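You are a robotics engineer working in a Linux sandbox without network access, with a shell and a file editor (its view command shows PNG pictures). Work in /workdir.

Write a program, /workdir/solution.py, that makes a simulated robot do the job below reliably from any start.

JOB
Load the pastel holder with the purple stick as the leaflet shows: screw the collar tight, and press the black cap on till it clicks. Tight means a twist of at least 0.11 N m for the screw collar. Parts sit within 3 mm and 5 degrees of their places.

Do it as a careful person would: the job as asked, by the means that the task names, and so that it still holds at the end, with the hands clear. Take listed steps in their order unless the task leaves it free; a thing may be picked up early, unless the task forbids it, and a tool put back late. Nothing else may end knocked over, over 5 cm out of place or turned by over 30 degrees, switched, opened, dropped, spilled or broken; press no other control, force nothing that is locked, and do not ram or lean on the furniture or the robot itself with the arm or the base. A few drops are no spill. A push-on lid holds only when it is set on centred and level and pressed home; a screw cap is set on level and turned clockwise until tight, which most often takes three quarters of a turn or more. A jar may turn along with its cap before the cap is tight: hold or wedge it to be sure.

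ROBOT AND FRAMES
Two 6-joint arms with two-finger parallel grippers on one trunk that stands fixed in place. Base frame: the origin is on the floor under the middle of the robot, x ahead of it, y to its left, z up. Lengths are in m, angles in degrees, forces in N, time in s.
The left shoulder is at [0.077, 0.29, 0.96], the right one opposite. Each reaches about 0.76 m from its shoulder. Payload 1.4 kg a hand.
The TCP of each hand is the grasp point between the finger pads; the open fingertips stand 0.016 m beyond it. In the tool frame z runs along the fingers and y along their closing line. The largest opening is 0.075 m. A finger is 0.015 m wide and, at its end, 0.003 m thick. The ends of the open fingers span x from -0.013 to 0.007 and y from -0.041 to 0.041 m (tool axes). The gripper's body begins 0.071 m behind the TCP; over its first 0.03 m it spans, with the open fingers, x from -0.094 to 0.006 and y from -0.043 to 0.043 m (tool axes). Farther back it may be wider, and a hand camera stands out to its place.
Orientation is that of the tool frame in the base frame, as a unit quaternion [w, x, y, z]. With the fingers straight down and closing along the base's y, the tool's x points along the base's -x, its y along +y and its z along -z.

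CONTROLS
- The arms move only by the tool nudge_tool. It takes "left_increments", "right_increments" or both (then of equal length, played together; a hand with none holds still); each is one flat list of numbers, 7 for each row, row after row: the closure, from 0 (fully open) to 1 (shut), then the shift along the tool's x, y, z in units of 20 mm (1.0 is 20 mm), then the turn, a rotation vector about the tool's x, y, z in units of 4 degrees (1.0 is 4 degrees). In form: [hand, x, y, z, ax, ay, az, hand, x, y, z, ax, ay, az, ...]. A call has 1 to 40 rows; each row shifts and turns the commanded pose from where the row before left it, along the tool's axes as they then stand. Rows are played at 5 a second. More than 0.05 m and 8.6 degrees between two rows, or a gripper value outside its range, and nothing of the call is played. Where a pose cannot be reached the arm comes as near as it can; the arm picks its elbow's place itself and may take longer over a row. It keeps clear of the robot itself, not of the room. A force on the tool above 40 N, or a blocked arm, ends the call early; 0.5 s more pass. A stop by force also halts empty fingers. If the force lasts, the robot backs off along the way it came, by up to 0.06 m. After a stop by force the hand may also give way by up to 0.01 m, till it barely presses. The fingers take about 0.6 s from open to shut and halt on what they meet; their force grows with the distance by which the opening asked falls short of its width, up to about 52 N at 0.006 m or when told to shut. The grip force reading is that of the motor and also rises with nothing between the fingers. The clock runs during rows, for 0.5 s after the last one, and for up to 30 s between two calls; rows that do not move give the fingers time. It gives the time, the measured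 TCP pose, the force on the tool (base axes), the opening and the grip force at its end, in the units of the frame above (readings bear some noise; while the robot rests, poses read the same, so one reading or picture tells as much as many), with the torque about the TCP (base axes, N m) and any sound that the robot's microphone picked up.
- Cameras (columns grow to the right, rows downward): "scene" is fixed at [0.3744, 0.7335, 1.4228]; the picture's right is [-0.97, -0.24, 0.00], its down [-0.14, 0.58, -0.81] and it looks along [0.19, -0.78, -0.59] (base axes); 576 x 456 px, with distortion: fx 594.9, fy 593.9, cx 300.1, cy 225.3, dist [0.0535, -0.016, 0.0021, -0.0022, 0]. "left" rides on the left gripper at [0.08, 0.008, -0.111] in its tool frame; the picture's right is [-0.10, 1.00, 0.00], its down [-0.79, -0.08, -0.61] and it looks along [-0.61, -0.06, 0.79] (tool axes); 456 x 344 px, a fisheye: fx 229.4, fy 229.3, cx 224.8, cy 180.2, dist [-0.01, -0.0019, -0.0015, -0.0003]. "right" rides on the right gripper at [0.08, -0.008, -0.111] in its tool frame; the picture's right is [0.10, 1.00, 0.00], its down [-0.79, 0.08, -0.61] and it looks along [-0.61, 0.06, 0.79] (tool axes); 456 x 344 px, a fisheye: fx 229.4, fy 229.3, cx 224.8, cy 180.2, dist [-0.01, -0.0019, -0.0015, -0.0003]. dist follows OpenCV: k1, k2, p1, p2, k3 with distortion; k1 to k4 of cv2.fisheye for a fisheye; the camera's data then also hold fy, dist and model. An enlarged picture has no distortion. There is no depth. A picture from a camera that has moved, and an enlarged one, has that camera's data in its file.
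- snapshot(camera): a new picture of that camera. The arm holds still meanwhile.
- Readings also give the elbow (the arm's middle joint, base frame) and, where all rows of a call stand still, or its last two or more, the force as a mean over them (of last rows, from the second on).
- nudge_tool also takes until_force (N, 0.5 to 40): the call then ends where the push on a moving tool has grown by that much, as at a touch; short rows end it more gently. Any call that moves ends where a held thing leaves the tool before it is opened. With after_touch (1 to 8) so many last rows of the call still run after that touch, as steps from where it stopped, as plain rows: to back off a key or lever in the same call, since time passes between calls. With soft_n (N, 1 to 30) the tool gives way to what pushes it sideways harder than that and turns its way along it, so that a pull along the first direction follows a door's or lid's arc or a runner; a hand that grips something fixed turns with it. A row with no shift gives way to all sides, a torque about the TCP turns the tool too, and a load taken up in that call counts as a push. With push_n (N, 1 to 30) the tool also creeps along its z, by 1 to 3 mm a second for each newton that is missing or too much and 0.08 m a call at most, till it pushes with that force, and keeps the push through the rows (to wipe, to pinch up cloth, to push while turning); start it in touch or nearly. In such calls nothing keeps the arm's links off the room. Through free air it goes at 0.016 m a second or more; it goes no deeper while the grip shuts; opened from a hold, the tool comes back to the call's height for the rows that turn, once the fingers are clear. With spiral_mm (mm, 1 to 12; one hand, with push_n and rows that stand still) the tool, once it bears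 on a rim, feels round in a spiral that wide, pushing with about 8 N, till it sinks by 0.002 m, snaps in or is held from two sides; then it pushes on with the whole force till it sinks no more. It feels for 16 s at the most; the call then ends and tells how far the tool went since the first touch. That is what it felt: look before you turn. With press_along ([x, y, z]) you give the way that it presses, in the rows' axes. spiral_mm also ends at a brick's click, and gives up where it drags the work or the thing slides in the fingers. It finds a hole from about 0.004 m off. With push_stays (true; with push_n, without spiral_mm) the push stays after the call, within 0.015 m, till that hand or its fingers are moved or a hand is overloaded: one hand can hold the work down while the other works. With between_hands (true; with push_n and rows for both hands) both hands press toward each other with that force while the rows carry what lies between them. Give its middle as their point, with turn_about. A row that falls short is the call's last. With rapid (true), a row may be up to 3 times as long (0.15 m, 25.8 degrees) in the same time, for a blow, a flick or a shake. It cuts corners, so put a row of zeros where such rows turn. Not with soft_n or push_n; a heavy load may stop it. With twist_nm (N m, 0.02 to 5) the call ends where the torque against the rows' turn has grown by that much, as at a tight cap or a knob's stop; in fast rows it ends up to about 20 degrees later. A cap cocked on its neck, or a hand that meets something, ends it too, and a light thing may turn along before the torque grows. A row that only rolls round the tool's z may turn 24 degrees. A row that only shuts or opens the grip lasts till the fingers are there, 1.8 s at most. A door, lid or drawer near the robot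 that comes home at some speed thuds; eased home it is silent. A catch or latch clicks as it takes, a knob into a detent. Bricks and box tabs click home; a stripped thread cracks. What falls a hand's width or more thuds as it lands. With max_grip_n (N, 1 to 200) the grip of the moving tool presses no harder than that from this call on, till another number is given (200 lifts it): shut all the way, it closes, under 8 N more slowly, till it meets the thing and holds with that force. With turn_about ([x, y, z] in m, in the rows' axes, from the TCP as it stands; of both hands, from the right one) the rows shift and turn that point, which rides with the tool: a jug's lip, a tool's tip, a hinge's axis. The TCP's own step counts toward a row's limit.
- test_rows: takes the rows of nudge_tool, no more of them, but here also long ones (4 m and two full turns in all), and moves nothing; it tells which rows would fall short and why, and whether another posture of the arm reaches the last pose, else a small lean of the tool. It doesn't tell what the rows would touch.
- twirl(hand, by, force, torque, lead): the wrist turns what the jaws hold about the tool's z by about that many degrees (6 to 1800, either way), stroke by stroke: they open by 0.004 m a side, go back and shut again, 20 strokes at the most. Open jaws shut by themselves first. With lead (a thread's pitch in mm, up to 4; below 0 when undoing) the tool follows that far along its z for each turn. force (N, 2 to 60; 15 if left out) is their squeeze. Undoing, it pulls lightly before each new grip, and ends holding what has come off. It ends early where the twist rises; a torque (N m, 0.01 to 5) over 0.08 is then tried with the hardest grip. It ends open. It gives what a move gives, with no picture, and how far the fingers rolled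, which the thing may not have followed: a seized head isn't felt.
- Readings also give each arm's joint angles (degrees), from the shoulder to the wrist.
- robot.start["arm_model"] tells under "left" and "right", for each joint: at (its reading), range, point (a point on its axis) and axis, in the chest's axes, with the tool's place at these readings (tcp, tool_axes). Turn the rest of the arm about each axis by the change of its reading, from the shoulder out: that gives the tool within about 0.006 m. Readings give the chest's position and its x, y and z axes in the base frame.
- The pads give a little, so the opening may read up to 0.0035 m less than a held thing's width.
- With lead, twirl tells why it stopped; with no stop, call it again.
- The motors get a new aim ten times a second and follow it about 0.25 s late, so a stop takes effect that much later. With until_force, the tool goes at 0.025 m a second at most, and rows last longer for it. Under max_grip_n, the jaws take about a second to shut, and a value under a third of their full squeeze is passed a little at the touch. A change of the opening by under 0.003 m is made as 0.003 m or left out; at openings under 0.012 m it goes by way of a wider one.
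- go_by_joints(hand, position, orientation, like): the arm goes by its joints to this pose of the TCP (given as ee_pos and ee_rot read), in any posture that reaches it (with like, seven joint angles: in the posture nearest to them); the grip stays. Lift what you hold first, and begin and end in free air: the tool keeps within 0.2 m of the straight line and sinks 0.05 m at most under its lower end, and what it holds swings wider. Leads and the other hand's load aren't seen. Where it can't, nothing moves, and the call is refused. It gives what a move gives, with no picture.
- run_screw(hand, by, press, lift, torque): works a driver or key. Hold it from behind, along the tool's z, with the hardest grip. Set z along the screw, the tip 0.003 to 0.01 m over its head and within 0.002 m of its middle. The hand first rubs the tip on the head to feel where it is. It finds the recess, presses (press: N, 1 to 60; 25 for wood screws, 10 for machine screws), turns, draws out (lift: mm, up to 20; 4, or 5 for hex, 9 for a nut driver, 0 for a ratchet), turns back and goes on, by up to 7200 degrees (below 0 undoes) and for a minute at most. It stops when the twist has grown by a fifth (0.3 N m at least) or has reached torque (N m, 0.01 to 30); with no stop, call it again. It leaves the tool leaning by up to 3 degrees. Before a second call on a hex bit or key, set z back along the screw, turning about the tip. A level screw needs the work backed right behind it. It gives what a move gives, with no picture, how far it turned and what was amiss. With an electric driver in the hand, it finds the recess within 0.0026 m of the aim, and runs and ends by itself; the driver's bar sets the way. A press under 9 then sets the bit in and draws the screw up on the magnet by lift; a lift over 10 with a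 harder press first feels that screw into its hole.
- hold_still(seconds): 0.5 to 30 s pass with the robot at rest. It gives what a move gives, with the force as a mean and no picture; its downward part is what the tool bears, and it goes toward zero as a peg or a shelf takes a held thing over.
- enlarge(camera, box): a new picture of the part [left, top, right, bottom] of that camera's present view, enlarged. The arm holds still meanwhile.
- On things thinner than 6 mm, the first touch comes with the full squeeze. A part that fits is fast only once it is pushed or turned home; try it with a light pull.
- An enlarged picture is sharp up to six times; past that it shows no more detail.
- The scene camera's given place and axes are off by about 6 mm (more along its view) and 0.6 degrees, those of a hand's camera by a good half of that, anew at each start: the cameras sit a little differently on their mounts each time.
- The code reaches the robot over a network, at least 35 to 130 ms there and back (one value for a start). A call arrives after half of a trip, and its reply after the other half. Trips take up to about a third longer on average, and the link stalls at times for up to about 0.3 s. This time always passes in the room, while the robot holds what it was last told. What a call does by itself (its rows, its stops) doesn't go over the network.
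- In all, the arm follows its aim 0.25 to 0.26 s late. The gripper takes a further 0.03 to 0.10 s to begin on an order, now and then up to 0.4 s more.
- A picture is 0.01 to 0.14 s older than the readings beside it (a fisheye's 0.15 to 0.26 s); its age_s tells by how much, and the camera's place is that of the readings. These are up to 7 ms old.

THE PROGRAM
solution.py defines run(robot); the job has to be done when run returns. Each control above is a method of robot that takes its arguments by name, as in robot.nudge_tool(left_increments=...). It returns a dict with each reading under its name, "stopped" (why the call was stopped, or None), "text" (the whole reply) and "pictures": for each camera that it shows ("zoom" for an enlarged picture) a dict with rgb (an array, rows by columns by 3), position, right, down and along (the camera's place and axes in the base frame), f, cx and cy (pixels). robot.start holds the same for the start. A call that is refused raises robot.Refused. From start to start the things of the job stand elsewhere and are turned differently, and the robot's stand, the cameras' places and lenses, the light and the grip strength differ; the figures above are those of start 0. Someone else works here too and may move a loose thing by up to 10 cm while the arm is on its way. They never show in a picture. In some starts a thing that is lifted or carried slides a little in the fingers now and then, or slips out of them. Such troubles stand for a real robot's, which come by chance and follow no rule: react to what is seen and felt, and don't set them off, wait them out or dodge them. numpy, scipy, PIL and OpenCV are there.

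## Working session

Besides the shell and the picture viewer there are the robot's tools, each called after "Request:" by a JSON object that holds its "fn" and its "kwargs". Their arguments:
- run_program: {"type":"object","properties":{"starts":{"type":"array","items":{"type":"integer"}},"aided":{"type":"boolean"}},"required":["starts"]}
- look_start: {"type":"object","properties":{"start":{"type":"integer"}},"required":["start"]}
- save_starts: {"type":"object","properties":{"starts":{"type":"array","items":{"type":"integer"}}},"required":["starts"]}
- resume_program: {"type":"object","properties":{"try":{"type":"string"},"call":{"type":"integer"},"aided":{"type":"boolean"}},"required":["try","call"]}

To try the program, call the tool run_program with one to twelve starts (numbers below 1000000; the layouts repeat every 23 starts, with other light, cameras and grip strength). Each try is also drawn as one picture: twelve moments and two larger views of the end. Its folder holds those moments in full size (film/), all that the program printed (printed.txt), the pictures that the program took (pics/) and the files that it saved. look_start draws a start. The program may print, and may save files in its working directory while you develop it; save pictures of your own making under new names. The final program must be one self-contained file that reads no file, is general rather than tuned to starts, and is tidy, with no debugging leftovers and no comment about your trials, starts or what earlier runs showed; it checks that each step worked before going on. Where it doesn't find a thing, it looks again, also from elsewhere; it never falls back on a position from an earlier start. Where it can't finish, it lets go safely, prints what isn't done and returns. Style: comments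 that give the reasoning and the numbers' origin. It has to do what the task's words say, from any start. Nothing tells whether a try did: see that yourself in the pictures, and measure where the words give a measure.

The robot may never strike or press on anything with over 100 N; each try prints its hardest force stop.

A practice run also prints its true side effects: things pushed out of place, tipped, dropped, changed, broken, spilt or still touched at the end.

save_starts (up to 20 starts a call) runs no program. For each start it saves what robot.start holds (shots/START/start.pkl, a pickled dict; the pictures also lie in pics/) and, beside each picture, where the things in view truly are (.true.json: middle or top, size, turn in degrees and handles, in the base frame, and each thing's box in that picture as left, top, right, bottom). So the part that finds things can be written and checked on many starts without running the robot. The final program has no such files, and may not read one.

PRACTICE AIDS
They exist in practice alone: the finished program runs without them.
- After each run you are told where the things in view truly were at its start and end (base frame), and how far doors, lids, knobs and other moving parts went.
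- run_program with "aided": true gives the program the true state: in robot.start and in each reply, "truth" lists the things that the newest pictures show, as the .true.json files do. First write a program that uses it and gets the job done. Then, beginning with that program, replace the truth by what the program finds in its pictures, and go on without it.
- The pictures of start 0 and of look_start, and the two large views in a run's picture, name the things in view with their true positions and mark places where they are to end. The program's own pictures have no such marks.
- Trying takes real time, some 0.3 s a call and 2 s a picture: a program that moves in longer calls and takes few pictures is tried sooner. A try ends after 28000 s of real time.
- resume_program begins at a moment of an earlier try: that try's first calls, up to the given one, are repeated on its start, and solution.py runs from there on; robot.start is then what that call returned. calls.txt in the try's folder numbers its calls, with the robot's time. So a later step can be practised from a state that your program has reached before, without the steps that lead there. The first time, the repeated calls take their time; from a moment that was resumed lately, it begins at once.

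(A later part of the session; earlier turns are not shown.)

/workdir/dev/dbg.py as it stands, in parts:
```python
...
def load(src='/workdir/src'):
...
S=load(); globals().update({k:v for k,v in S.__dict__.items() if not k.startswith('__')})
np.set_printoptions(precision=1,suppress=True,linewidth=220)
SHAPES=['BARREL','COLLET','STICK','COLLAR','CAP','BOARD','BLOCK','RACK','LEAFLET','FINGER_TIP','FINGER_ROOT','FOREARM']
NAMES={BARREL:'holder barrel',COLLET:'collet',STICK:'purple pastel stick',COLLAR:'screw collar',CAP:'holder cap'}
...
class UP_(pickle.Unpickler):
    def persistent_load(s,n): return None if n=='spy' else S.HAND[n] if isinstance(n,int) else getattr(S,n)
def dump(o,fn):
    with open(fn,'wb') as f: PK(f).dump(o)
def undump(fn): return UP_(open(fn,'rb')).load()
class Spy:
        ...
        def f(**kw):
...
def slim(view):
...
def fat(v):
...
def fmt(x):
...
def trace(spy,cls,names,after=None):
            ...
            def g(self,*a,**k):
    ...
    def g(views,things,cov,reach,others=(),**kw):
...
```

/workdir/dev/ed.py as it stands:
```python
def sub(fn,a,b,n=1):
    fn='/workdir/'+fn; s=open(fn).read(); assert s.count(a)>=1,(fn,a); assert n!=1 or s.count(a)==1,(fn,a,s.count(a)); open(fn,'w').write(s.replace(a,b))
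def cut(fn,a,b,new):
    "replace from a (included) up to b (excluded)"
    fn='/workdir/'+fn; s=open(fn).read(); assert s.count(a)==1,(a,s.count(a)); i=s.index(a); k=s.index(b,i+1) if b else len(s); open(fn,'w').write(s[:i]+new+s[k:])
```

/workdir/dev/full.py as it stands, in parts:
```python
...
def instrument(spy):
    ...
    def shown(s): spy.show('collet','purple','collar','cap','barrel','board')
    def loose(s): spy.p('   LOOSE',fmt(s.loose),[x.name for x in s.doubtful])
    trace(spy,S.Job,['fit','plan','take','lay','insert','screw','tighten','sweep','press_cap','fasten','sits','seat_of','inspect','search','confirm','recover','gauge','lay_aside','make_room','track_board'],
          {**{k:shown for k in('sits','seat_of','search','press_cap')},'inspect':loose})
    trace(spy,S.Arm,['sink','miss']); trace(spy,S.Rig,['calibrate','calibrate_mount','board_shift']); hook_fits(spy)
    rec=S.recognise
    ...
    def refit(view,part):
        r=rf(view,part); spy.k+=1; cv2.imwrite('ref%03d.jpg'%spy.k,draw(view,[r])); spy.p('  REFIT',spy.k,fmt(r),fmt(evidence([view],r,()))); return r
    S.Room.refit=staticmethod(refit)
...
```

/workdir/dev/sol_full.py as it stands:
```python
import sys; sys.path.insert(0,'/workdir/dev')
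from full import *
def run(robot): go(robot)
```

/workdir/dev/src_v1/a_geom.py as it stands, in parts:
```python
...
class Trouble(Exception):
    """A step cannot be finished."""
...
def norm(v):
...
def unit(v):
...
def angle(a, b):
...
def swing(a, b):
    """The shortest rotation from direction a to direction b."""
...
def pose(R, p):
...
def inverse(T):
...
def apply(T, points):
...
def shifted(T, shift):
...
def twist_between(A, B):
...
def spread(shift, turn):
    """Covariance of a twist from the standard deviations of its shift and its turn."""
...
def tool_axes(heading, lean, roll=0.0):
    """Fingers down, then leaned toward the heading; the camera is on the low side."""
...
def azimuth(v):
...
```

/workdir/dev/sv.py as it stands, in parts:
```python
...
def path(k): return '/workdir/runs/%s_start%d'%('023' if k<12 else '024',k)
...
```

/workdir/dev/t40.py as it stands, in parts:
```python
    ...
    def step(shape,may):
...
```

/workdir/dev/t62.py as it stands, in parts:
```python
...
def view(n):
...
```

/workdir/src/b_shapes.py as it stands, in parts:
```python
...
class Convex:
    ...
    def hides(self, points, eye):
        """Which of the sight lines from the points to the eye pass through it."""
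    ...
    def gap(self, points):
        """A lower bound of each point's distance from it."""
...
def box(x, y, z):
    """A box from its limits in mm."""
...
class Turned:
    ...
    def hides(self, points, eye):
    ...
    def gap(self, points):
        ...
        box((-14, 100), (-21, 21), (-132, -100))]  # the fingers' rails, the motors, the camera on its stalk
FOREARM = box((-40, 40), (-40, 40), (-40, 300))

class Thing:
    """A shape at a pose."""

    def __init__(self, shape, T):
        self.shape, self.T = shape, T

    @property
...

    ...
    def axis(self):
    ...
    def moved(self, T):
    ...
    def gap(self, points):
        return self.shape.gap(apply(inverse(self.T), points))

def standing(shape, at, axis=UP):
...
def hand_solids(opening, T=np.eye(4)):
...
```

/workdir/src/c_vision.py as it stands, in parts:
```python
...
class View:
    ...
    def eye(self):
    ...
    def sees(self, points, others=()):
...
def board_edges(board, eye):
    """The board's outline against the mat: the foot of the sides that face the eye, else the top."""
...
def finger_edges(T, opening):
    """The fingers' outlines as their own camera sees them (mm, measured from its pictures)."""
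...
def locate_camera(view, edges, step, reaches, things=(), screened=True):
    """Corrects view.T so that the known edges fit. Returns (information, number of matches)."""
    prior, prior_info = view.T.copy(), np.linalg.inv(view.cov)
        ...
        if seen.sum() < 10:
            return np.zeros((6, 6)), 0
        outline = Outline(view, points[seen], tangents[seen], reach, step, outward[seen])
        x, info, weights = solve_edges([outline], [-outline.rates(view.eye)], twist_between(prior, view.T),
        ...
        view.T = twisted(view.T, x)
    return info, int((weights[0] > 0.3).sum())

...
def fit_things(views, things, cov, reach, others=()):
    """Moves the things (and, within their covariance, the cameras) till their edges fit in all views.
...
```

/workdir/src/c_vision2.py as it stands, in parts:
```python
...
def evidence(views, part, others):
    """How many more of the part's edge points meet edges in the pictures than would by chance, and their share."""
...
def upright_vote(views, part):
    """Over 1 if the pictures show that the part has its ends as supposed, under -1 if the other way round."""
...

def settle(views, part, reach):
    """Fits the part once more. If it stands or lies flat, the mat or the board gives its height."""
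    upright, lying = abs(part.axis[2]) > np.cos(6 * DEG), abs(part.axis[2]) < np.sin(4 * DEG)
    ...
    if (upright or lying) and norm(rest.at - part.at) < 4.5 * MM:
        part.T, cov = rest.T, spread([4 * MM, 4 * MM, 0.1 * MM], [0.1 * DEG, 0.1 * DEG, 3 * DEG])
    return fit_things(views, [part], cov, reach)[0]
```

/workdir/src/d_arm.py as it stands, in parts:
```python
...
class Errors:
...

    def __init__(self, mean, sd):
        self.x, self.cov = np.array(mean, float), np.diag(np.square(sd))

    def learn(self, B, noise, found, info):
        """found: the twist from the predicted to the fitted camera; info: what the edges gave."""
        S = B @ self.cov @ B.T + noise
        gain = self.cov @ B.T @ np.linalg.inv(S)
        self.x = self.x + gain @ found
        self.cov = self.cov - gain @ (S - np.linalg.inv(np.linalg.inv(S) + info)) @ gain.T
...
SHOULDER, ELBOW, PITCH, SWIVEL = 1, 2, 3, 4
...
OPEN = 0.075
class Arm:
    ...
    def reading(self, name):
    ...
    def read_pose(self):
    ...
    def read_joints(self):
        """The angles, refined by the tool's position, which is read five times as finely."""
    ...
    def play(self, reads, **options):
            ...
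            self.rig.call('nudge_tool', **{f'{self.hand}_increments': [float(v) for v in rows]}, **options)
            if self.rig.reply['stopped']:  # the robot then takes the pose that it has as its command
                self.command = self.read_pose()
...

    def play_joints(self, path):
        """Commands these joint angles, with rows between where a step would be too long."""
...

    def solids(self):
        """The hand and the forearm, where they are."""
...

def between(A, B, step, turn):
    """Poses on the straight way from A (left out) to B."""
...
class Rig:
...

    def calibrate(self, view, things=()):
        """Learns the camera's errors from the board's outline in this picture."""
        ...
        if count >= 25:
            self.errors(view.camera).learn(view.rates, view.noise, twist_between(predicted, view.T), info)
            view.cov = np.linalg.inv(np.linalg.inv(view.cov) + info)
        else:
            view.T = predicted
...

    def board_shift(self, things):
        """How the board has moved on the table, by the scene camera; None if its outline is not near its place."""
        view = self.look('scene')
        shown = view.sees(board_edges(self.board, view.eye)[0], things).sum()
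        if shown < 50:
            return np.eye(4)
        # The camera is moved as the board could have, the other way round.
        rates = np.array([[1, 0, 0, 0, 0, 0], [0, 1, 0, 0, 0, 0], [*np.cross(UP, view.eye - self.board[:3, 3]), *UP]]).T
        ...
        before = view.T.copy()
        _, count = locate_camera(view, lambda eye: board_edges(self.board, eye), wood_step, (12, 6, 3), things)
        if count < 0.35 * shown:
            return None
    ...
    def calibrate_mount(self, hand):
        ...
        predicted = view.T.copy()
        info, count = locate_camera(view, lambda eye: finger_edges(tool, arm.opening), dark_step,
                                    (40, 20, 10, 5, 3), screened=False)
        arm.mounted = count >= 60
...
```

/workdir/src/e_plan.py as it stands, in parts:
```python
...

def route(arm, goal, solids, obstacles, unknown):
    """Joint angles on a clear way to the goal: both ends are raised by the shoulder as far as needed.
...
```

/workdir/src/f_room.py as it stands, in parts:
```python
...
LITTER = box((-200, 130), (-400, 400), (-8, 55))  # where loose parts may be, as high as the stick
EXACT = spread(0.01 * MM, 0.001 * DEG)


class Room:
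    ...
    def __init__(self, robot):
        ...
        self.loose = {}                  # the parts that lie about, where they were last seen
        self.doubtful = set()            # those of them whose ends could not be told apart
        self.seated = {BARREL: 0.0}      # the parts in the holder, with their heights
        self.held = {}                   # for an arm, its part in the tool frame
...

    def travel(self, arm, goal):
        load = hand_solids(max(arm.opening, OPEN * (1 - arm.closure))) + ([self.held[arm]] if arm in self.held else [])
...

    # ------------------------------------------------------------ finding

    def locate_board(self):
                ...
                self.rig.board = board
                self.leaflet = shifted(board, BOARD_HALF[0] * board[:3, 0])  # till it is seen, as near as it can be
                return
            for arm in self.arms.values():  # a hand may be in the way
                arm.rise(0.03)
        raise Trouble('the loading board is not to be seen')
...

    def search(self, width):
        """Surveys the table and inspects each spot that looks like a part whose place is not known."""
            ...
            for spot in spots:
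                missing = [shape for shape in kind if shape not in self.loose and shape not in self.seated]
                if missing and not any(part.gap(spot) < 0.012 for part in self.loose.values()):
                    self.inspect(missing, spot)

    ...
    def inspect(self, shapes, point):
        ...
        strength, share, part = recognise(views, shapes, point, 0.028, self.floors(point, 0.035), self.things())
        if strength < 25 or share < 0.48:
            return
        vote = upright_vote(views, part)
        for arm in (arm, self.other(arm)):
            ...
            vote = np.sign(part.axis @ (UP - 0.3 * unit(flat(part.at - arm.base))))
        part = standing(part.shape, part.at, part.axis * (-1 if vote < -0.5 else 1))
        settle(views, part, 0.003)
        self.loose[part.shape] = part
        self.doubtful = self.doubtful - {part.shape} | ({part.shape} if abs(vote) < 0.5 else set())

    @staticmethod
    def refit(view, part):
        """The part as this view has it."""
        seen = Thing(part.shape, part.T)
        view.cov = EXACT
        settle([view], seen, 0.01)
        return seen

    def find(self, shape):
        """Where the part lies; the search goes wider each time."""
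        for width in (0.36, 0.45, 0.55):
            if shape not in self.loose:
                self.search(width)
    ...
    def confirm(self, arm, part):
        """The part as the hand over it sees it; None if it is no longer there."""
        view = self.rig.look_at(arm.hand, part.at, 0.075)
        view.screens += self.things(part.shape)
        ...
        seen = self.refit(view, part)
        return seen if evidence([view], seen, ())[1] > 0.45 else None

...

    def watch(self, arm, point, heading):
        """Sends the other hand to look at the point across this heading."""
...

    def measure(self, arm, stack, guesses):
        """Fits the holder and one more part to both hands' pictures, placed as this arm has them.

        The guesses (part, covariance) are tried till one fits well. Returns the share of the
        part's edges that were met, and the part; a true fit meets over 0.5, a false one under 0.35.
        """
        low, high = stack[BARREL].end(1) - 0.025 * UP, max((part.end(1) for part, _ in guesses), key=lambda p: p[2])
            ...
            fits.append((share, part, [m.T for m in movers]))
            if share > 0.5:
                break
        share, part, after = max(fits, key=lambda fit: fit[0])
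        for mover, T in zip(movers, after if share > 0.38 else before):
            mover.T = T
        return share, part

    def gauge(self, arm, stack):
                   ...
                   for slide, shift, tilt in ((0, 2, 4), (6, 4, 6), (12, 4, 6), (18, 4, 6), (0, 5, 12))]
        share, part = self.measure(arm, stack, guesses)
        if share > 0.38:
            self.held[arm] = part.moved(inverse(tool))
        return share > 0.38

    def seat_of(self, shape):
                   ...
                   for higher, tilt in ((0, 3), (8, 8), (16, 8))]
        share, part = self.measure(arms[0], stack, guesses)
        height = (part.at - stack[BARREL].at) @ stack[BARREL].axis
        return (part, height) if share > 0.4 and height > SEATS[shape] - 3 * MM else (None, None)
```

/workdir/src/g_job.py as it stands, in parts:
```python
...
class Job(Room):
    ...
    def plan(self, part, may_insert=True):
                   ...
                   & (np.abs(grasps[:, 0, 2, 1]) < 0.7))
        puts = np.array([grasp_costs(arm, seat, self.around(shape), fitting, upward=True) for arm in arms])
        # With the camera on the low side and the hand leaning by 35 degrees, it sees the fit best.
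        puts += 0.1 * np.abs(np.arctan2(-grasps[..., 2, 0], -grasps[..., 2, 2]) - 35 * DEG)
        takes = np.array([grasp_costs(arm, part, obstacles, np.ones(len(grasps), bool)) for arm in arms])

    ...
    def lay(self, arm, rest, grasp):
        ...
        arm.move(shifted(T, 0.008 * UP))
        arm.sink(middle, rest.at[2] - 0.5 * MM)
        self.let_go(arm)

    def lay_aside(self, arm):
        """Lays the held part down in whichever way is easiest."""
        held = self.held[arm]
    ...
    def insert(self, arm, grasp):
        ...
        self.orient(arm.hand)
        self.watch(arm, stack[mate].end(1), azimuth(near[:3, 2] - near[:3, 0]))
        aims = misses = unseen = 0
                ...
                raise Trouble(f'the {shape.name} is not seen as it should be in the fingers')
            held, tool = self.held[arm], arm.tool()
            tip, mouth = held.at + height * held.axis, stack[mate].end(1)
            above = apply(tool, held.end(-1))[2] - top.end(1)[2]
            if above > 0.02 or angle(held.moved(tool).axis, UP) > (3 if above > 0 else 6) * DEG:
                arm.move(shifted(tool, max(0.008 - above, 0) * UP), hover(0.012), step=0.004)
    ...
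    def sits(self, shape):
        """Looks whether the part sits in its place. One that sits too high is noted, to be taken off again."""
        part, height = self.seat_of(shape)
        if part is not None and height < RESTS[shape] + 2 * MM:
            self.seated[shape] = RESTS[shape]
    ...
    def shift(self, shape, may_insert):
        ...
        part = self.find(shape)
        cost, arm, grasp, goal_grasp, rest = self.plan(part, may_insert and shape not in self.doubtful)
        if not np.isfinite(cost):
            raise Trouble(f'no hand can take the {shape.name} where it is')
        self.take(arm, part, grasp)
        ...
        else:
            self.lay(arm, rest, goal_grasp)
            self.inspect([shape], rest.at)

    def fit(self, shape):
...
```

View /workdir/dev/out/m.png

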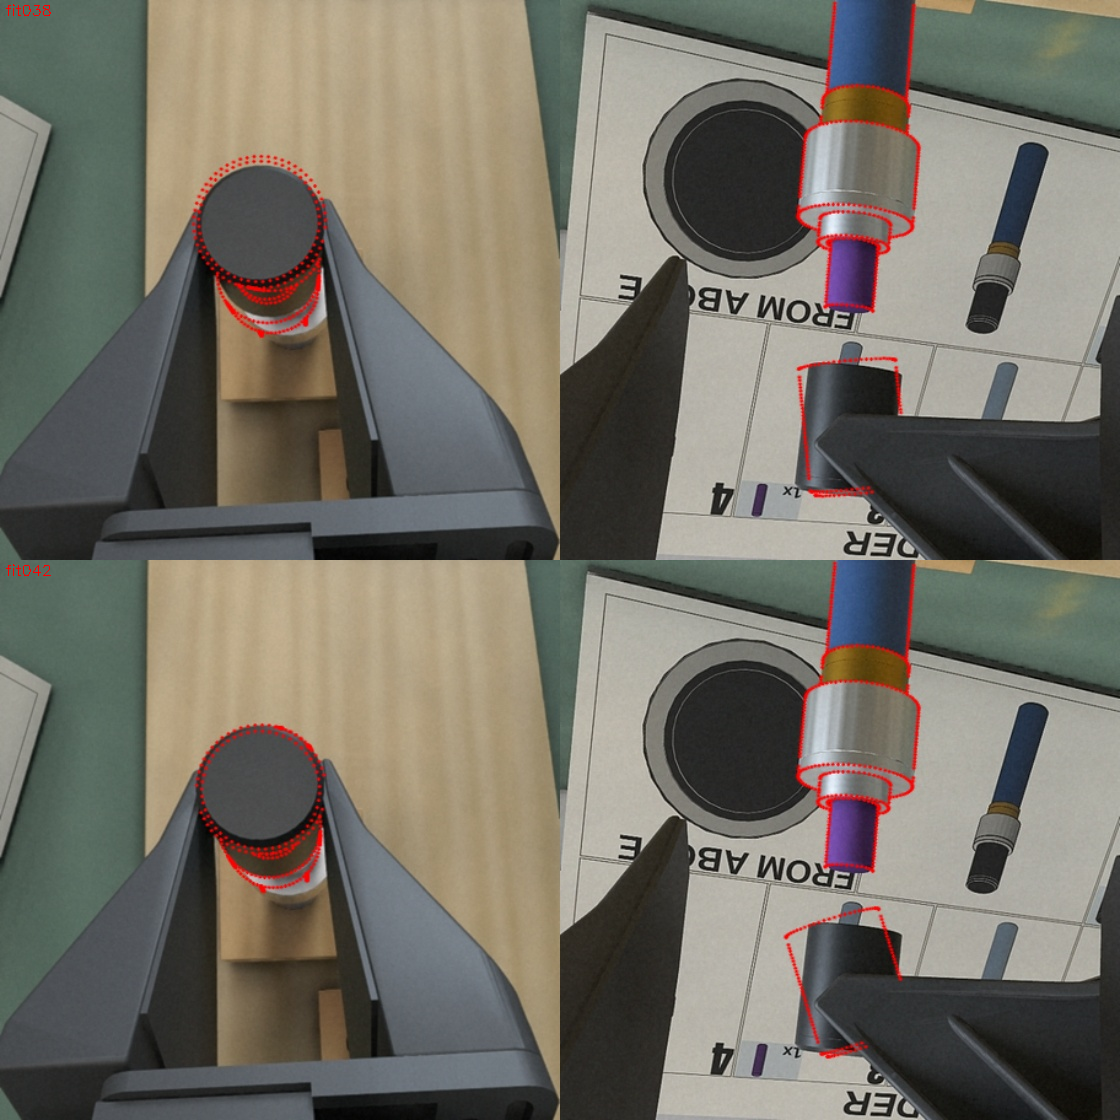

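```bash
cd /workdir/dev; cat > t67.py <<'E'
from dbg import *
from multiprocessing import Pool
cv2.setNumThreads(1)
def one(f):
    views,things,cov,reach,others,truth=undump(f); views=[fat(v) for v in views]
    sh=fit_things(views,things,cov,reach,others)
    p,b=things[0],things[1]; tp,tb=truth[NAMES[p.shape]],truth[NAMES[b.shape]]
    e=(p.at-b.at)-(np.array(tp['centre'])-tb['centre'])
    return f[18:-4],p.shape.name.split()[-1],sh[0],e*1e3,angle(p.axis,UP)/DEG,tp['tilt'],np.sqrt(cov[3,3]+cov[4,4]+cov[5,5])/DEG
if __name__=='__main__':
    files=[f for f in sorted(glob.glob('/workdir/runs/%s_*/fit*.pkl'%sys.argv[1])) if not('030_start21' in f and 29<=int(f[-7:-4])<=79)]
    R=Pool(2).map(one,files)
    good=[r for r in R if norm(r[3])<2.2 and abs(r[4]-r[5])<3]
    print(len(R),'good',len(good),'shares of good',np.quantile([r[2] for r in good],[0,.05,.25,.5])*100)
    for r in R:
        if not(norm(r[3])<2.2 and abs(r[4]-r[5])<3) and (r[2]>.38 or len(sys.argv)>2): print(r[0],r[1],'%.2f'%r[2],r[3],'tilt %.0f true %.0f sd %.0f'%r[4:])
E
python t67.py 030 all
```

```text
207 good 172 shares of good [48.2 54.7 62.7 68.3]
start16/fit038 cap 0.51 [-6.7  0.1 -1. ] tilt 12 true 1 sd 4
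start16/fit039 cap 0.33 [-5.6  1.8 -1.6] tilt 16 true 1 sd 6
start16/fit040 cap 0.48 [-2.4 -0.4 -1.4] tilt 12 true 1 sd 6
start16/fit041 cap 0.35 [ -2.1  -0.8 -10. ] tilt 11 true 1 sd 6
start16/fit042 cap 0.32 [-6.   0.5 -1.9] tilt 23 true 1 sd 12
start16/fit043 cap 0.40 [ -3.9  -2.6 -10.1] tilt 1 true 23 sd 4
start16/fit044 cap 0.37 [-1.7  0.6 -2.1] tilt 3 true 23 sd 6
start16/fit045 cap 0.30 [ -2.   -5.1 -12. ] tilt 10 true 23 sd 6
start16/fit046 cap 0.29 [ -3.5  -1.1 -20.6] tilt 1 true 23 sd 6
start16/fit047 cap 0.23 [ -3.   -4.9 -11.8] tilt 17 true 23 sd 12
start16/fit048 cap 0.37 [-2.8 -2.3 -1.4] tilt 4 true 22 sd 4
start16/fit049 cap 0.39 [ -2.4  -5.3 -14.1] tilt 4 true 22 sd 6
start16/fit050 cap 0.24 [ -8.5   0.7 -18.5] tilt 8 true 22 sd 6
start16/fit051 cap 0.39 [ -8.   -1.6 -18.7] tilt 2 true 22 sd 6
start16/fit052 cap 0.48 [-2.8 -2.3 -1.3] tilt 7 true 22 sd 12
start16/fit053 cap 0.26 [ -4.   -4.7 -19.9] tilt 9 true 15 sd 4
start16/fit054 cap 0.33 [ -3.6  -1.4 -21.7] tilt 9 true 15 sd 6
start16/fit055 cap 0.11 [ -1.   -1.1 -29.5] tilt 14 true 15 sd 6
start16/fit056 cap 0.07 [ -2.3   1.  -37.7] tilt 11 true 15 sd 6
start16/fit057 cap 0.15 [ -4.6  -7.3 -21.2] tilt 48 true 15 sd 12
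start16/fit058 cap 0.33 [ -1.9   1.3 -21.5] tilt 10 true 14 sd 4
start16/fit059 cap 0.25 [ -2.4  -1.4 -20.8] tilt 11 true 14 sd 6
start16/fit060 cap 0.15 [ -3.3   1.5 -37.1] tilt 4 true 14 sd 6
start16/fit061 cap 0.17 [ -2.6   0.4 -37. ] tilt 2 true 14 sd 6
start16/fit062 cap 0.15 [  0.5  -4.9 -23.7] tilt 34 true 14 sd 12
start16/fit063 cap 0.16 [112.9  25.  120.1] tilt 1 true 0 sd 5
start16/fit064 cap 0.11 [113.6  22.7 131. ] tilt 6 true 0 sd 14
start16/fit065 cap 0.11 [119.6  18.6 134.1] tilt 4 true 0 sd 14
start18/fit035 cap 0.73 [-0.6  2.6  0.3] tilt 1 true 1 sd 4
start18/fit036 cap 0.73 [-0.2  2.3  1. ] tilt 0 true 1 sd 4
start18/fit038 cap 0.72 [ 0.2  2.4 -0.3] tilt 1 true 1 sd 4
start6/fit030 cap 0.09 [113.2 178.3 129.1] tilt 4 true 90 sd 5
start6/fit031 cap 0.10 [113.  177.8 134.4] tilt 2 true 90 sd 14
start6/fit032 cap 0.12 [114.1 179.4 134.6] tilt 7 true 90 sd 14
start8/fit010 collet 0.65 [-0.2 -1.1 -5.1] tilt 3 true 3 sd 4
```

```bash
cd /workdir/dev; cat > t68.py <<'E'
from dbg import *
import json
class R:
    def __init__(s,st): s.start=st
parks={'old':([.21,-.09,.09],-.4,10),'a':([.19,.08,.09],.4,10),'b':([.15,.08,.09],.5,10),'c':([.12,.12,.06],.8,0),'d':([.16,.04,.09],.25,0),'e':([.13,.06,.06],.4,0)}
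res={k:[] for k in parks}; eyes=[]
for n in range(23):
    st=pickle.load(open('/workdir/shots/%d/start.pkl'%n,'rb')); g=Rig(R(st))
    tr=json.load(open(glob.glob('/workdir/shots/%d/pics/*scene*.true.json'%n)[0])); tr=tr if isinstance(tr,list) else tr['things']
    b=[t for t in tr if t['name']=='loading board'][0]['centre']; board=pose(np.eye(3),[b[0],b[1],BOARD_Z]); v=g.lenses['scene']; eyes.append(v.eye)
    P=board_edges(board,v.eye)[0]
    for k,(o,h,l) in parks.items():
        hid=np.zeros(len(P),bool); strain=0
        for a in g.arms.values():
            T=pose(tool_axes(h*a.side,l*DEG),a.base+np.multiply(o,[1,a.side,1])); q=a.postures(T[None])[0]; strain=max(strain,a.strain(T[None])[0])
            if np.isnan(q).any(): continue
            pts=a.forward(q)[2]
            for s in hand_solids(OPEN,T)+[Thing(FOREARM,pose(swing(UP,pts[i+1]-pts[i]),pts[i])) for i in (1,2)]: hid|=s.hides(P,v.eye)
        res[k].append((hid.mean(),strain,q/DEG))
print(np.min(eyes,0)*100,np.max(eyes,0)*100,np.abs(eyes).min(0)*100, a.limits.T/DEG)
for k,r in res.items(): print(k,'hidden',np.sort([x[0] for x in r])[-6:]*100,'strain %.2f'%max(x[1] for x in r),r[-1][2])
E
python t68.py
```

```text
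[  -5.3 -104.7  125.9] [ 41.8 107.7 206.3] [  4.4  15.1 125.9] [[-148.  -88.    2.  -88.    2. -118.]
 [ 173.  118.  175.   88.  178.  118.]]
old hidden [20.7 24.4 26.8 28.  32.3 40.9] strain 0.28 [ 23.2  -8.7 105.1  73.6  90.1   0.3]
a hidden [18.9 21.3 39.  39.6 61.6 64.6] strain 0.34 [-22.9 -13.5 108.9  74.6  90.    0.1]
b hidden [ 2.4  3.  15.9 37.8 38.4 62.2] strain 0.50 [-28.1 -21.3 114.2  77.1  90.1   0.5]
c hidden [ 0.   0.6 31.7 56.7 62.2 68.3] strain 0.47 [-45.2 -12.8 116.1  76.7  90.    0.7]
d hidden [23.8 23.8 28.  42.7 50.6 56.1] strain 1.07 [-14.1 -13.4 109.7  83.7  90.    0.2]
e hidden [ 0.   9.8 32.3 34.8 45.1 50. ] strain 0.59 [-24.4 -18.7 120.4  78.4  90.   -1.4]
```

```bash
cd /workdir; cp -r src dev/src_v2; python - <<'E'
import sys; sys.path.insert(0,'dev')
from ed import *
# --- berth for the other arm
sub('src/b_shapes.py','''    """A shape at a pose."""

    def __init__(self, shape, T):
        self.shape, self.T = shape, T
''','''    """A shape at a pose; berth is room that has to stay free around it."""

    def __init__(self, shape, T, berth=0.0):
        self.shape, self.T, self.berth = shape, T, berth
''')
sub('src/b_shapes.py',"        return self.shape.gap(apply(inverse(self.T), points))","        return self.shape.gap(apply(inverse(self.T), points)) - self.berth")
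sub('src/b_shapes.py',"FOREARM = box(","LINK = box(")
sub('dev/dbg.py',"'FOREARM']","'LINK']")
sub('dev/dbg.py',"else getattr(S,n)","else getattr(S,n.replace('FOREARM','LINK'))")
sub('dev/dbg.py',"def dump(o,fn):","Thing.berth=0.0\ndef dump(o,fn):")
cut('src/d_arm.py',"    def solids(self):","def between(",'''    def solids(self, berth=0.0):
        """The hand, the forearm and the upper arm, where they are."""
        points = self.forward(self.read_joints())[2]
        links = [Thing(LINK, pose(swing(UP, points[j + 1] - points[j]), points[j])) for j in (SHOULDER, ELBOW)]
        return [Thing(s.shape, s.T, berth) for s in hand_solids(self.opening, self.tool()) + links]


''')
# --- falling short
cut('src/d_arm.py',"            if self.rig.reply['stopped']:","    def play_joints(",'''            why = self.rig.reply['stopped'] or next((v for k, v in self.rig.reply.items() if 'out of reach' in k), None)
            if why:  # the robot then takes the pose that it has as its command
                self.command = self.read_pose()
                raise Trouble(f'the {self.hand} arm was stopped: {why}')

    def rebase(self):
        """Rows are relative, and long arcs leave the robot's command millimetres from the one kept here."""
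        before = self.read_pose()
        x, y, z, w = Rotation.from_matrix(self.command[:3, :3]).as_quat()
        self.rig.call('go_by_joints', hand=self.hand, position=self.command[:3, 3].tolist(),
                      orientation=[float(v) for v in (w, x, y, z)], like=list(self.reading('joint angles')))
        if norm(twist_between(before, self.read_pose())[:3]) > 0.7 * MM:
            self.relax()  # pictures are a quarter of a second old: the next must show the hand at rest

''')
# --- calibration with a gate
sub('src/d_arm.py','''        self.x, self.cov = np.array(mean, float), np.diag(np.square(sd))
''','''        self.x, self.cov = np.array(mean, float), np.diag(np.square(sd))
        self.first_cov = self.cov

    def doubt(self, count):
        """Takes back most of the trust in the first errors, that many."""
        self.cov = self.cov + 0.1 * self.first_cov * (np.arange(len(self.x)) < count)
''')
cut('src/d_arm.py',"    def calibrate(self, view","    def board_shift(",'''    def calibrate(self, view, things):
        """Learns the camera's errors from the board's outline in this picture.

        False if the picture belies what was known: under half of the outline is where it should
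        be, or the camera is off by more than five standard deviations. Nothing is learnt then.
        """
        predicted = view.T.copy()
        doubt = np.sqrt(np.trace(view.cov[3:, 3:]) + np.trace(view.cov[:3, :3]) / 0.3 ** 2) * view.focal[0]
        reaches = np.geomspace(np.clip(3 * doubt, 10, 45), 3, 4)
        info, count, shown = locate_camera(view, lambda eye: board_edges(self.board, eye), wood_step, reaches, things)
        found = twist_between(predicted, view.T)
        if count < max(0.5 * shown, 25) or found @ np.linalg.solve(view.cov, found) > 25:
            view.T = predicted
            return shown < 50
        self.errors(view.camera).learn(view.rates, view.noise, found, info)
        view.cov = np.linalg.inv(np.linalg.inv(view.cov) + info)
        return True

''')
sub('src/d_arm.py','''        shown = view.sees(board_edges(self.board, view.eye)[0], things).sum()
        if shown < 50:
            return np.eye(4)
''','')
sub('src/d_arm.py','''        _, count = locate_camera(view, lambda eye: board_edges(self.board, eye), wood_step, (12, 6, 3), things)
''','''        _, count, shown = locate_camera(view, lambda eye: board_edges(self.board, eye), wood_step, (12, 6, 3), things)
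        if shown < 50:
            return np.eye(4)
''')
sub('src/d_arm.py','''        info, count = locate_camera(view, lambda eye: finger_edges(tool, arm.opening), dark_step,
                                    (40, 20, 10, 5, 3), screened=False)''','''        info, count, _ = locate_camera(view, lambda eye: finger_edges(tool, arm.opening), dark_step,
                                       (40, 20, 10, 5, 3), screened=False)''')
sub('src/d_arm.py','''twist_between(predicted, view.T), info)
        return count
''','''twist_between(predicted, view.T), info)
''')
sub('src/c_vision.py','Returns (information, number of matches)."""','Returns the information, the points met and those shown."""')
sub('src/c_vision.py',"            return np.zeros((6, 6)), 0\n","            return np.zeros((6, 6)), 0, 0\n")
sub('src/c_vision.py',"    return info, int((weights[0] > 0.3).sum())","    return info, int((weights[0] > 0.3).sum()), int(seen.sum())")
E
grep -h "< calibrate " runs/030_*/log.txt | awk '{print int($3/10)*10}' | sort -n | uniq -c | tr '\n' ';'
```

```text
      6 0;      1 10;      9 20;      4 30;     16 40;     45 50;     37 60;     58 70;     78 80;     80 90;     53 100;    100 110;     89 120;     52 130;     40 140;     23 150;
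```

```bash
cd /workdir; python - <<'E'
import sys; sys.path.insert(0,'dev')
from ed import *
cut('src/f_room.py',"    def travel(self, arm, goal):","    # ------------------------------------------------------------ finding",'''    def obstacles(self, arm):
        return self.things() + self.other(arm).solids(BERTH)

    def travel(self, arm, goal):
        load = hand_solids(max(arm.opening, OPEN * (1 - arm.closure))) + ([self.held[arm]] if arm in self.held else [])
        arm.follow(route(arm, goal, load, self.obstacles(arm), Thing(LITTER, self.rig.board)))
        arm.rebase()

    def park(self, arm):
        """Draws the hand back and outward, out of the other's way and of the scene camera's sight of the board."""
        goal = pose(tool_axes(0.5 * arm.side, 10 * DEG), arm.base + [0.15, 0.08 * arm.side, 0.09])
        if norm(arm.tool()[:3, 3] - goal[:3, 3]) > 0.03:
            self.travel(arm, goal)

    def peer(self, arm, point, heading, distance, dip, keep_off=()):
        """Sends the empty hand to where its camera sees the point; False if there is no such place."""
        spot = viewpoint(arm, point, self.obstacles(arm) + list(keep_off), Thing(LITTER, self.rig.board),
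                         heading, distance, dip)
        if spot is not None:
            arm.closure = 0.0
            self.travel(arm, spot)
        return spot is not None

    def orient(self, camera):
        """A picture in which the board's outline corrects what is known of the camera's and its arm's errors.

        If the outline is not where it should be, the board may have moved; if it has not, what
        was learnt before is doubted.
        """
        errors = self.rig.errors(camera)
        known = errors.cov
        for remedy in (None, self.track_board, errors.doubt):
            if remedy:
                remedy()
            view = self.rig.look(camera)
            if self.rig.calibrate(view, self.things()[1:] + [part.moved(a.tool()) for a, part in self.held.items()]):
                return view
        errors.cov = known
        return view

''')
sub('src/d_arm.py','''    def __init__(self, mean, sd):
        self.x, self.cov = np.array(mean, float), np.diag(np.square(sd))
        self.first_cov = self.cov

    def doubt(self, count):
        """Takes back most of the trust in the first errors, that many."""
        self.cov = self.cov + 0.1 * self.first_cov * (np.arange(len(self.x)) < count)
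''','''    def __init__(self, mean, sd):
        self.x, self.cov = np.array(mean, float), np.diag(np.square(sd))
        self.first_cov = self.cov

    def doubt(self):
        """Takes back most of the trust in the first six errors: the joints' offsets, or a fixed camera's place."""
        self.cov = self.cov + 0.25 * self.first_cov * (np.arange(len(self.x)) < 6)
''')
sub('src/f_room.py','''EXACT = spread(0.01 * MM, 0.001 * DEG)
''','''EXACT = spread(0.01 * MM, 0.001 * DEG)
BERTH = 0.025  # on top of the usual margins: the robot itself halts an arm up to 45 mm short of the other
''')
sub('src/f_room.py','''                self.leaflet = shifted(board, BOARD_HALF[0] * board[:3, 0])  # till it is seen, as near as it can be
                return
''','''                self.leaflet = shifted(board, BOARD_HALF[0] * board[:3, 0])  # till it is seen, as near as it can be
                self.rig.calibrate(self.rig.look('scene'), self.things()[1:])
                return
''')
# provisional recognitions
sub('src/f_room.py','''        self.doubtful = set()            # those of them whose ends could not be told apart
''','''        self.strength = {}               # how strongly the pictures spoke for each of them
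''')
sub('src/f_room.py','''                missing = [shape for shape in kind if shape not in self.loose and shape not in self.seated]
                if missing and not any(part.gap(spot) < 0.012 for part in self.loose.values()):
''','''                missing = [shape for shape in kind if shape not in self.seated and self.certainty(shape) < SURE]
                if missing and not any(part.gap(spot) < 0.012 for part in self.loose.values()):
''')
sub('src/f_room.py','''    def search(self, width):''','''    def certainty(self, shape):
        return self.strength.get(shape, SURE) if shape in self.loose else 0.0

    def search(self, width):''')
sub('src/f_room.py','''BERTH = 0.025''','''LIKELY, SURE = 30, 55  # evidence for a part; a likely one is kept only till a better is found
BERTH = 0.025''')
sub('src/f_room.py','''        if strength < 25 or share < 0.48:
            return
''','''        if strength < max(LIKELY, self.certainty(part.shape)) or share < 0.45:
            return
''')
sub('src/f_room.py','''        part = standing(part.shape, part.at, part.axis * (-1 if vote < -0.5 else 1))
        settle(views, part, 0.003)
        self.loose[part.shape] = part
        self.doubtful = self.doubtful - {part.shape} | ({part.shape} if abs(vote) < 0.5 else set())
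''','''        part = standing(part.shape, part.at, part.axis * (-1 if vote < -0.3 else 1))
        settle(views, part, 0.003, 0.1 * MM)
        self.loose[part.shape], self.strength[part.shape] = part, strength
''')
sub('src/f_room.py','''        """The part as this view has it."""
        seen = Thing(part.shape, part.T)
        view.cov = EXACT
        settle([view], seen, 0.01)
''','''        """The part as this view has it; the camera's height over the table is known to a millimetre."""
        seen = Thing(part.shape, part.T)
        view.cov = EXACT
        settle([view], seen, 0.012, 1 * MM)
''')
sub('src/f_room.py','''        view = self.rig.look_at(arm.hand, part.at, 0.075)''','''        view = self.rig.look_at(arm.hand, part.at, 2 * part.shape.half + 0.045)''')
sub('src/f_room.py','''evidence([view], seen, ())[1] > 0.45 else None''','''evidence([view], seen, ())[1] > 0.33 else None''')
sub('src/c_vision2.py','''def settle(views, part, reach):
    """Fits the part once more. If it stands or lies flat, the mat or the board gives its height."""''','''def settle(views, part, reach, lift):
    """Fits the part once more. If it stands or lies flat, the mat or the board gives its height, within lift."""''')
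sub('src/c_vision2.py',"spread([4 * MM, 4 * MM, 0.1 * MM], [0.1 * DEG","spread([4 * MM, 4 * MM, lift], [0.1 * DEG")
sub('src/c_vision2.py',"    return fit_things(views, [part], cov, reach)[0]","    fit_things(views, [part], cov, reach)")
# watch / measure / gauge
cut('src/f_room.py',"    def watch(self, arm","    def measure(self",'''    def watch(self, arm, point):
        """Sends the other hand to look at the point across this hand's sight, and leaves this one room to come down."""
        helper, tool = self.other(arm), arm.tool()
        heading = azimuth(point - self.rig.lens(arm.hand).eye) - helper.side * 90 * DEG
        lower = [Thing(s.shape, s.T, BERTH) for s in hand_solids(arm.opening, shifted(tool, -0.05 * UP))[4:]]
        if not self.peer(helper, point, heading, 0.22, 25 * DEG, lower):
            raise Trouble('no second view of the holder can be had')
        self.orient(helper.hand)

''')
sub('src/f_room.py','''        The guesses (part, covariance) are tried till one fits well. Returns the share of the
        part's edges that were met, and the part; a true fit meets over 0.5, a false one under 0.35.
''','''        The guesses (part, covariance) are tried till one fits well: a true fit meets half of the
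        part's edge points or more, a false one under 0.4 of them. Returns the part, or None.
''')
sub('src/f_room.py','''            if share > 0.5:
                break
        share, part, after = max(fits, key=lambda fit: fit[0])
        for mover, T in zip(movers, after if share > 0.38 else before):
            mover.T = T
        return share, part
''','''            if share > 0.55:
                break
        share, part, after = max(fits, key=lambda fit: fit[0])
        for mover, T in zip(movers, after if share > 0.42 else before):
            mover.T = T
        if share <= 0.42:
            return None
        for view in views:
            view.screens += stack.values()
        return standing(part.shape, part.at, -part.axis) if upright_vote(views, part) < -1 else part
''')
sub('src/f_room.py','''        share, part = self.measure(arm, stack, guesses)
        if share > 0.38:
            self.held[arm] = part.moved(inverse(tool))
        return share > 0.38
''','''        part = self.measure(arm, stack, guesses)
        if part is not None:
            self.held[arm] = part.moved(inverse(tool))
        return part is not None
''')
sub('src/f_room.py','''        share, part = self.measure(arms[0], stack, guesses)
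        height = (part.at - stack[BARREL].at) @ stack[BARREL].axis
        return (part, height) if share > 0.4 and height > SEATS[shape] - 3 * MM else (None, None)''','''        part = self.measure(arms[0], stack, guesses)
        height = -np.inf if part is None else (part.at - stack[BARREL].at) @ stack[BARREL].axis
        return (part, height) if height > SEATS[shape] - 3 * MM else (None, None)''')
sub('src/g_job.py','''        self.watch(arm, stack[mate].end(1), azimuth(near[:3, 2] - near[:3, 0]))''','''        self.watch(arm, stack[mate].end(1))''')
sub('src/g_job.py','''            held, tool = self.held[arm], arm.tool()
            tip, mouth''','''            held, tool = self.held[arm], arm.tool()
            if held.moved(tool).axis[2] < 0:
                raise Trouble(f'the {shape.name} is upside down')
            tip, mouth''')
sub('src/g_job.py','''        if part is not None and height < RESTS[shape] + 2 * MM:''','''        if part is not None and height < RESTS[shape] + 2 * MM and part.axis[2] > 0:''')
sub('src/g_job.py','''One that sits too high is noted, to be taken off again."""''','''One that sits wrongly is noted, to be taken off again."""''')
sub('src/g_job.py','''self.plan(part, may_insert and shape not in self.doubtful)
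        if not np.isfinite(cost):
''','''self.plan(part, may_insert)
        if not np.isfinite(cost):
            del self.loose[shape]
''')
sub('src/g_job.py','''        puts = np.array([grasp_costs(arm, seat, self.around(shape), fitting, upward=True) for arm in arms])
''','''        puts = np.array([grasp_costs(arm, seat, self.around(shape), fitting, upward=True) + sight_costs(arm, shape)
                         for arm in arms])
''')
sub('src/g_job.py','''        # With the camera on the low side and the hand leaning by 35 degrees, it sees the fit best.
        puts += 0.1 * np.abs(np.arctan2(-grasps[..., 2, 0], -grasps[..., 2, 2]) - 35 * DEG)
''','')
sub('src/e_plan.py','''def route(arm, goal''','''def sight_costs(arm, shape):
    """The cost of each grasp on the upright part for what the two hands' cameras then see of its lower end.

    The own camera must look at it from the side, best with the hand leaning by 35 degrees over
    the camera. The hand must come from its own side, so that the other can look on from the other.
    """
    grasps = GRASPS[shape]
    sight = unit(-shape.half * UP - (grasps @ arm.rig.mounts[arm.hand][:, 3])[..., :3])
    across = arm.side * np.arctan2(sight[..., 1], sight[..., 0])
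    costs = (0.1 * np.abs(np.arctan2(-grasps[..., 2, 0], -grasps[..., 2, 2]) - 35 * DEG)
             + 0.3 * np.maximum(across + 30 * DEG, 0) ** 2)
    return np.where((np.abs(sight[..., 2]) < np.sin(60 * DEG)) & (across < 25 * DEG), costs, np.inf)


def route(arm, goal''')
sub('dev/full.py',",[x.name for x in s.doubtful])",",fmt(s.strength))")
sub('dev/full.py',"trace(spy,S.Rig,['calibrate','calibrate_mount','board_shift'])","""trace(spy,S.Rig,['board_shift'])
    lc=S.locate_camera
    def locate(view,edges,step,*a,**k):
        T0,C=view.T.copy(),view.cov; r=lc(view,edges,step,*a,**k); f=twist_between(T0,view.T)
        spy.p('  CAL',view.camera,step.__name__,r[1],r[2],'chi %.1f'%(f@np.linalg.solve(C,f)),f[:3]*1e3,f[3:]/DEG); return r
    S.locate_camera=locate
    """.rstrip()+"\n    pass")
sub('dev/full.py',"        r=rf(view,part); spy.k+=1;","        spy.k+=1; dump((slim(view),part,dict(spy.truth)),'ref%03d.pkl'%spy.k); r=rf(view,part);")
E
cat dev/t40.py
```

```text
from sv import *
from t20 import R
POSES=undump('/workdir/dev/poses.pkl')
def job(k):
    fn='/tmp/job%d.pkl'%k
    if not os.path.exists(fn):
        b,w,z,at,tr=survey(k); from t28 import fixtures
        V=list(w.values()); dump((b,find_border(V,b,fixtures(b),paper,.09,.3)[1],find_border(V,b,fixtures(b),mat,-.3,-.115)[1],at),fn)
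    b,L,E,at=undump(fn); from t20 import truth
    c=truth(k)['loading board']['centre']; D=pose(np.eye(3),[c[0],c[1],BOARD_Z])@inverse(b)
    j=Job(R(k)); j.rig.board=D@b; j.leaflet=D@L; j.edge=D@E; tr=truth(k)
    for s in PARTS:
        axis=UP if s is STICK or tr[NAMES[s]]['tilt']==0 else POSES[k,s.name].moved(D).axis*(-1 if (k,s)==(8,COLLET) else 1)
        if tr[NAMES[s]]['tilt']==90: axis=unit(flat(axis))
        j.loose[s]=standing(s,np.array(tr[NAMES[s]]['centre']),axis)
        if tr[NAMES[s]]['tilt'] in (0,90): j.loose[s]=resting(s,j.loose[s].at,axis,j.floors(j.loose[s].at,0)[0])
    return j
def lean(g):
    i=inverse(g); return ('END' if abs(g[2,1])>.7 else '%+.0f h%.0f d%.0f'%(np.degrees(np.arctan2(-g[2,0],-g[2,2])),apply(g,np.array([0,0,-(g[:2,3]@g[:2,2])/max(g[:2,2]@g[:2,2],1e-9)]))[2]*1e3,-(g[:2,3]@g[:2,2])/max(g[:2,2]@g[:2,2],1e-9)*1e3))
def sim(j,k):
    out=['%2d: '%k]
    def step(shape,may):
        t=time.time(); cost,arm,g1,g2,rest=j.plan(j.loose[shape],may)
        out[0]+='%s %.1f %s%s%s (%.0fs) '%(shape.name[-6:],cost,arm.hand[0],lean(g1),(' RELAY'+str((rest.axis*10).round().astype(int))) if rest else '',time.time()-t)
        if rest is None or not np.isfinite(cost): return False
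        j.loose[shape]=rest; return True
    j.shift=lambda s,m: (step(s,m),out.__setitem__(0,out[0]+'EARLY| '))
    j.make_room()
    for shape in PARTS:
        for n in range(3):
            if not step(shape,True): break
        del j.loose[shape]; j.seated[shape]=SEATS[shape]; out[0]+='| '
    print(out[0],flush=True)
if __name__=='__main__':
  for k in map(int,sys.argv[1:]): sim(job(k),k)
```

```bash
cd /workdir; python - <<'E'
import sys; sys.path.insert(0,'dev')
from ed import *
sub('src/g_job.py','''        arm.sink(middle, rest.at[2] - 0.5 * MM)
        self.let_go(arm)
''','''        arm.sink(middle, rest.at[2] - 0.5 * MM)
        self.let_go(arm)
        self.offered.discard(rest.shape)
        self.laid[rest.shape] = rest.at
''')
sub('src/g_job.py','''            self.lay(arm, rest, goal_grasp)
            self.inspect([shape], rest.at)
''','''            self.lay(arm, rest, goal_grasp)
            self.find(shape)
''')
sub('src/f_room.py','''        self.seated = {BARREL: 0.0} ''','''        self.laid = {}                   # where parts were laid down, and are first looked for
        self.seated = {BARREL: 0.0} ''')
sub('src/f_room.py','''        for width in (0.36, 0.45, 0.55):
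''','''        if shape in self.laid:
            self.inspect([shape], self.laid.pop(shape))
        for width in (0.36, 0.45, 0.55):
''')
E
cd dev; export OMP_NUM_THREADS=1 OPENBLAS_NUM_THREADS=1; (python t40.py $(seq 0 11) > out/p1.txt 2>&1 & python t40.py $(seq 12 22) > out/p2.txt 2>&1; wait); cat out/p1.txt out/p2.txt
```

```text
 0: collet 0.0 l+45 h8 d8 (1s) |  stick 0.0 l+45 h16 d8 (1s) | collar 0.2 l+60 h-2 d8 (2s) | cap 0.9 l+90 h2 d8 (2s) | 
 1: collet 0.0 r+38 h8 d8 (3s) |  stick 0.0 l+38 h16 d8 (2s) | collar 0.2 l+15 h-2 d8 (3s) | cap 1.4 r-68 h2 d12 (2s) | 
 2: collet 0.0 r+38 h8 d8 (2s) |  stick 0.0 r+38 h16 d8 (2s) | collar 0.2 r+30 h-2 d8 (2s) | cap 0.5 r+90 h2 d8 (2s) | 
 3: collet 0.0 r+38 h8 d8 (2s) |  stick 0.0 l+38 h16 d8 (3s) | collar 0.2 l+30 h-2 d8 (2s) | cap 0.9 r+60 h2 d8 (2s) | 
 4: collet 0.0 r+45 h8 d8 (2s) |  stick 0.0 l+38 h16 d8 (3s) | collar 1.6 r+135 h-2 d8 RELAY[10  0  0] (7s) collar 0.1 r+82 h-2 d8 (2s) | cap 0.4 r+90 h2 d8 (2s) | 
 5: collet 0.0 r+38 h8 d8 (3s) |  stick 0.0 l+38 h16 d8 (2s) | collar 0.3 r+45 h-2 d8 (1s) | cap 1.0 r+90 h-12 d8 (2s) | 
 6: collet 0.0 r+38 h8 d8 (2s) |  stick 0.0 r+38 h16 d8 (2s) | collar 0.2 r+38 h-2 d8 (1s) | cap 1.2 r-68 h2 d12 (2s) | 
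 7: collet 0.0 r+38 h8 d8 (1s) |  stick 0.0 r+38 h16 d8 (3s) | collar 0.2 r+38 h-2 d8 (1s) | cap 0.5 r+68 h2 d8 (2s) | 
 8: collet 2.1 r-45 h8 d12 RELAY[ 0  0 10] (4s) collet 0.0 l+45 h8 d8 (2s) |  stick 0.0 l+45 h16 d8 (2s) | collar 0.3 l+45 h-2 d8 (2s) | cap 0.7 r+90 h2 d12 (1s) | 
 9: collet 0.7 r+82 h8 d12 (1s) |  stick 0.0 l+38 h16 d8 (3s) | collar 0.2 l+30 h-2 d8 (3s) | cap 1.2 r+90 h2 d12 (2s) | 
10: collet 0.0 r+38 h8 d8 (2s) |  stick 0.0 l+38 h16 d8 (3s) | collar 0.2 l+38 h-2 d8 (2s) | cap 1.9 r-45 h12 d8 RELAY[ 0  0 10] (10s) cap 0.0 l+38 h2 d8 (4s) | 
11: collet 0.0 r+38 h8 d8 (2s) |  stick 0.0 r+38 h16 d8 (2s) | collar 0.2 r+15 h-2 d8 (3s) | cap 0.4 r+60 h2 d8 (3s) | 
12: collet 0.1 r+45 h8 d8 (1s) |  stick 0.0 l+38 h16 d8 (2s) | collar 0.2 l+30 h-2 d8 (3s) | cap 0.4 l+60 h2 d8 (2s) | 
13: collet 0.0 l+38 h8 d8 (2s) |  stick 0.0 l+38 h16 d8 (1s) | collar 0.3 r+45 h-2 d8 (2s) | cap 2.0 r-45 h12 d8 RELAY[ 0  0 10] (12s) cap 0.0 l+38 h2 d8 (4s) | 
14: collet 0.0 r+38 h8 d8 (3s) |  stick 0.0 l+38 h16 d8 (3s) | collar 0.2 l+23 h-2 d8 (4s) | cap 2.2 l-45 h12 d8 RELAY[ 0  0 10] (12s) cap 0.0 r+38 h2 d8 (5s) | 
15: collet 0.0 r+38 h8 d8 (1s) |  stick 0.0 r+38 h16 d8 (3s) | collar 0.2 r+30 h-2 d8 (2s) | cap 0.3 r+82 h2 d8 (2s) | 
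16: cap 2.7 l+98 h2 d8 RELAY[10  0  0] (11s) EARLY| collet 0.0 l+38 h8 d8 (2s) |  stick 0.0 l+38 h16 d8 (2s) | collar 0.0 l+45 h-2 d8 (3s) | cap 0.2 r+82 h2 d8 (2s) | 
17: collet 0.0 r+38 h8 d8 (1s) |  stick 0.0 l+38 h16 d8 (2s) | collar 0.2 r+38 h-2 d8 (2s) | cap 1.1 l+60 h2 d8 (2s) | 
18: collet 0.0 r+38 h8 d8 (2s) |  stick 0.0 r+38 h16 d8 (3s) | collar 0.2 r+38 h-2 d8 (2s) | cap 2.3 rEND RELAY[ 0 10  0] (7s) cap 0.2 r+82 h2 d8 (2s) | 
19: collet 0.0 r+38 h8 d8 (2s) |  stick 0.0 l+45 h16 d8 (2s) | collar 0.2 r+38 h-2 d8 (2s) | cap 0.2 r+82 h2 d8 (2s) | 
20: collet 0.0 l+45 h8 d8 (2s) |  stick 0.0 l+45 h16 d8 (1s) | collar 0.2 r+45 h-2 d8 (2s) | cap 0.4 r+90 h2 d8 (2s) | 
21: collet 0.0 r+45 h8 d8 (1s) |  stick 0.0 l+45 h16 d8 (2s) | collar 0.3 r+45 h-2 d8 (2s) | cap 0.7 r+82 h2 d12 (2s) | 
22: collet 0.0 r+38 h8 d8 (2s) |  stick 0.0 l+30 h16 d8 (2s) | collar 0.2 l+30 h-2 d8 (3s) | cap 2.2 l-45 h12 d12 RELAY[ 0  0 10] (10s) cap 0.0 l+38 h2 d8 (4s) | 
```

```bash
cd /workdir; python - <<'E'
import sys; sys.path.insert(0,'dev')
from ed import *
cut('src/d_arm.py',"            why = self.rig.reply['stopped'] or","    def play_joints(",'''            short = next((v for k, v in self.rig.reply.items() if 'out of reach' in k), None)
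            stopped = self.rig.reply['stopped']
            if stopped or short:
                self.command = self.read_pose()  # after a stop, the robot does the same
                if not stopped:
                    self.rebase()
                raise Trouble(f'the {self.hand} arm was stopped: {stopped or short}')

    def rebase(self):
        """Makes the robot's command the one kept here: rows are relative, and long arcs leave it millimetres off."""
        x, y, z, w = Rotation.from_matrix(self.command[:3, :3]).as_quat()
        self.rig.call('go_by_joints', hand=self.hand, position=self.command[:3, 3].tolist(),
                      orientation=[float(v) for v in (w, x, y, z)], like=list(self.reading('joint angles')))

''')
sub('src/f_room.py','''        arm.rebase()
''','''        before = arm.read_pose()
        arm.rebase()
        if norm(twist_between(before, arm.read_pose())[:3]) > 0.7 * MM:
            arm.relax()  # pictures are a quarter of a second old: the next must show the hand at rest
''')
E
cp dev/sol_full.py solution.py; cd dev; python -c "
from full import *
print('ok')"
```

```text
ok
```

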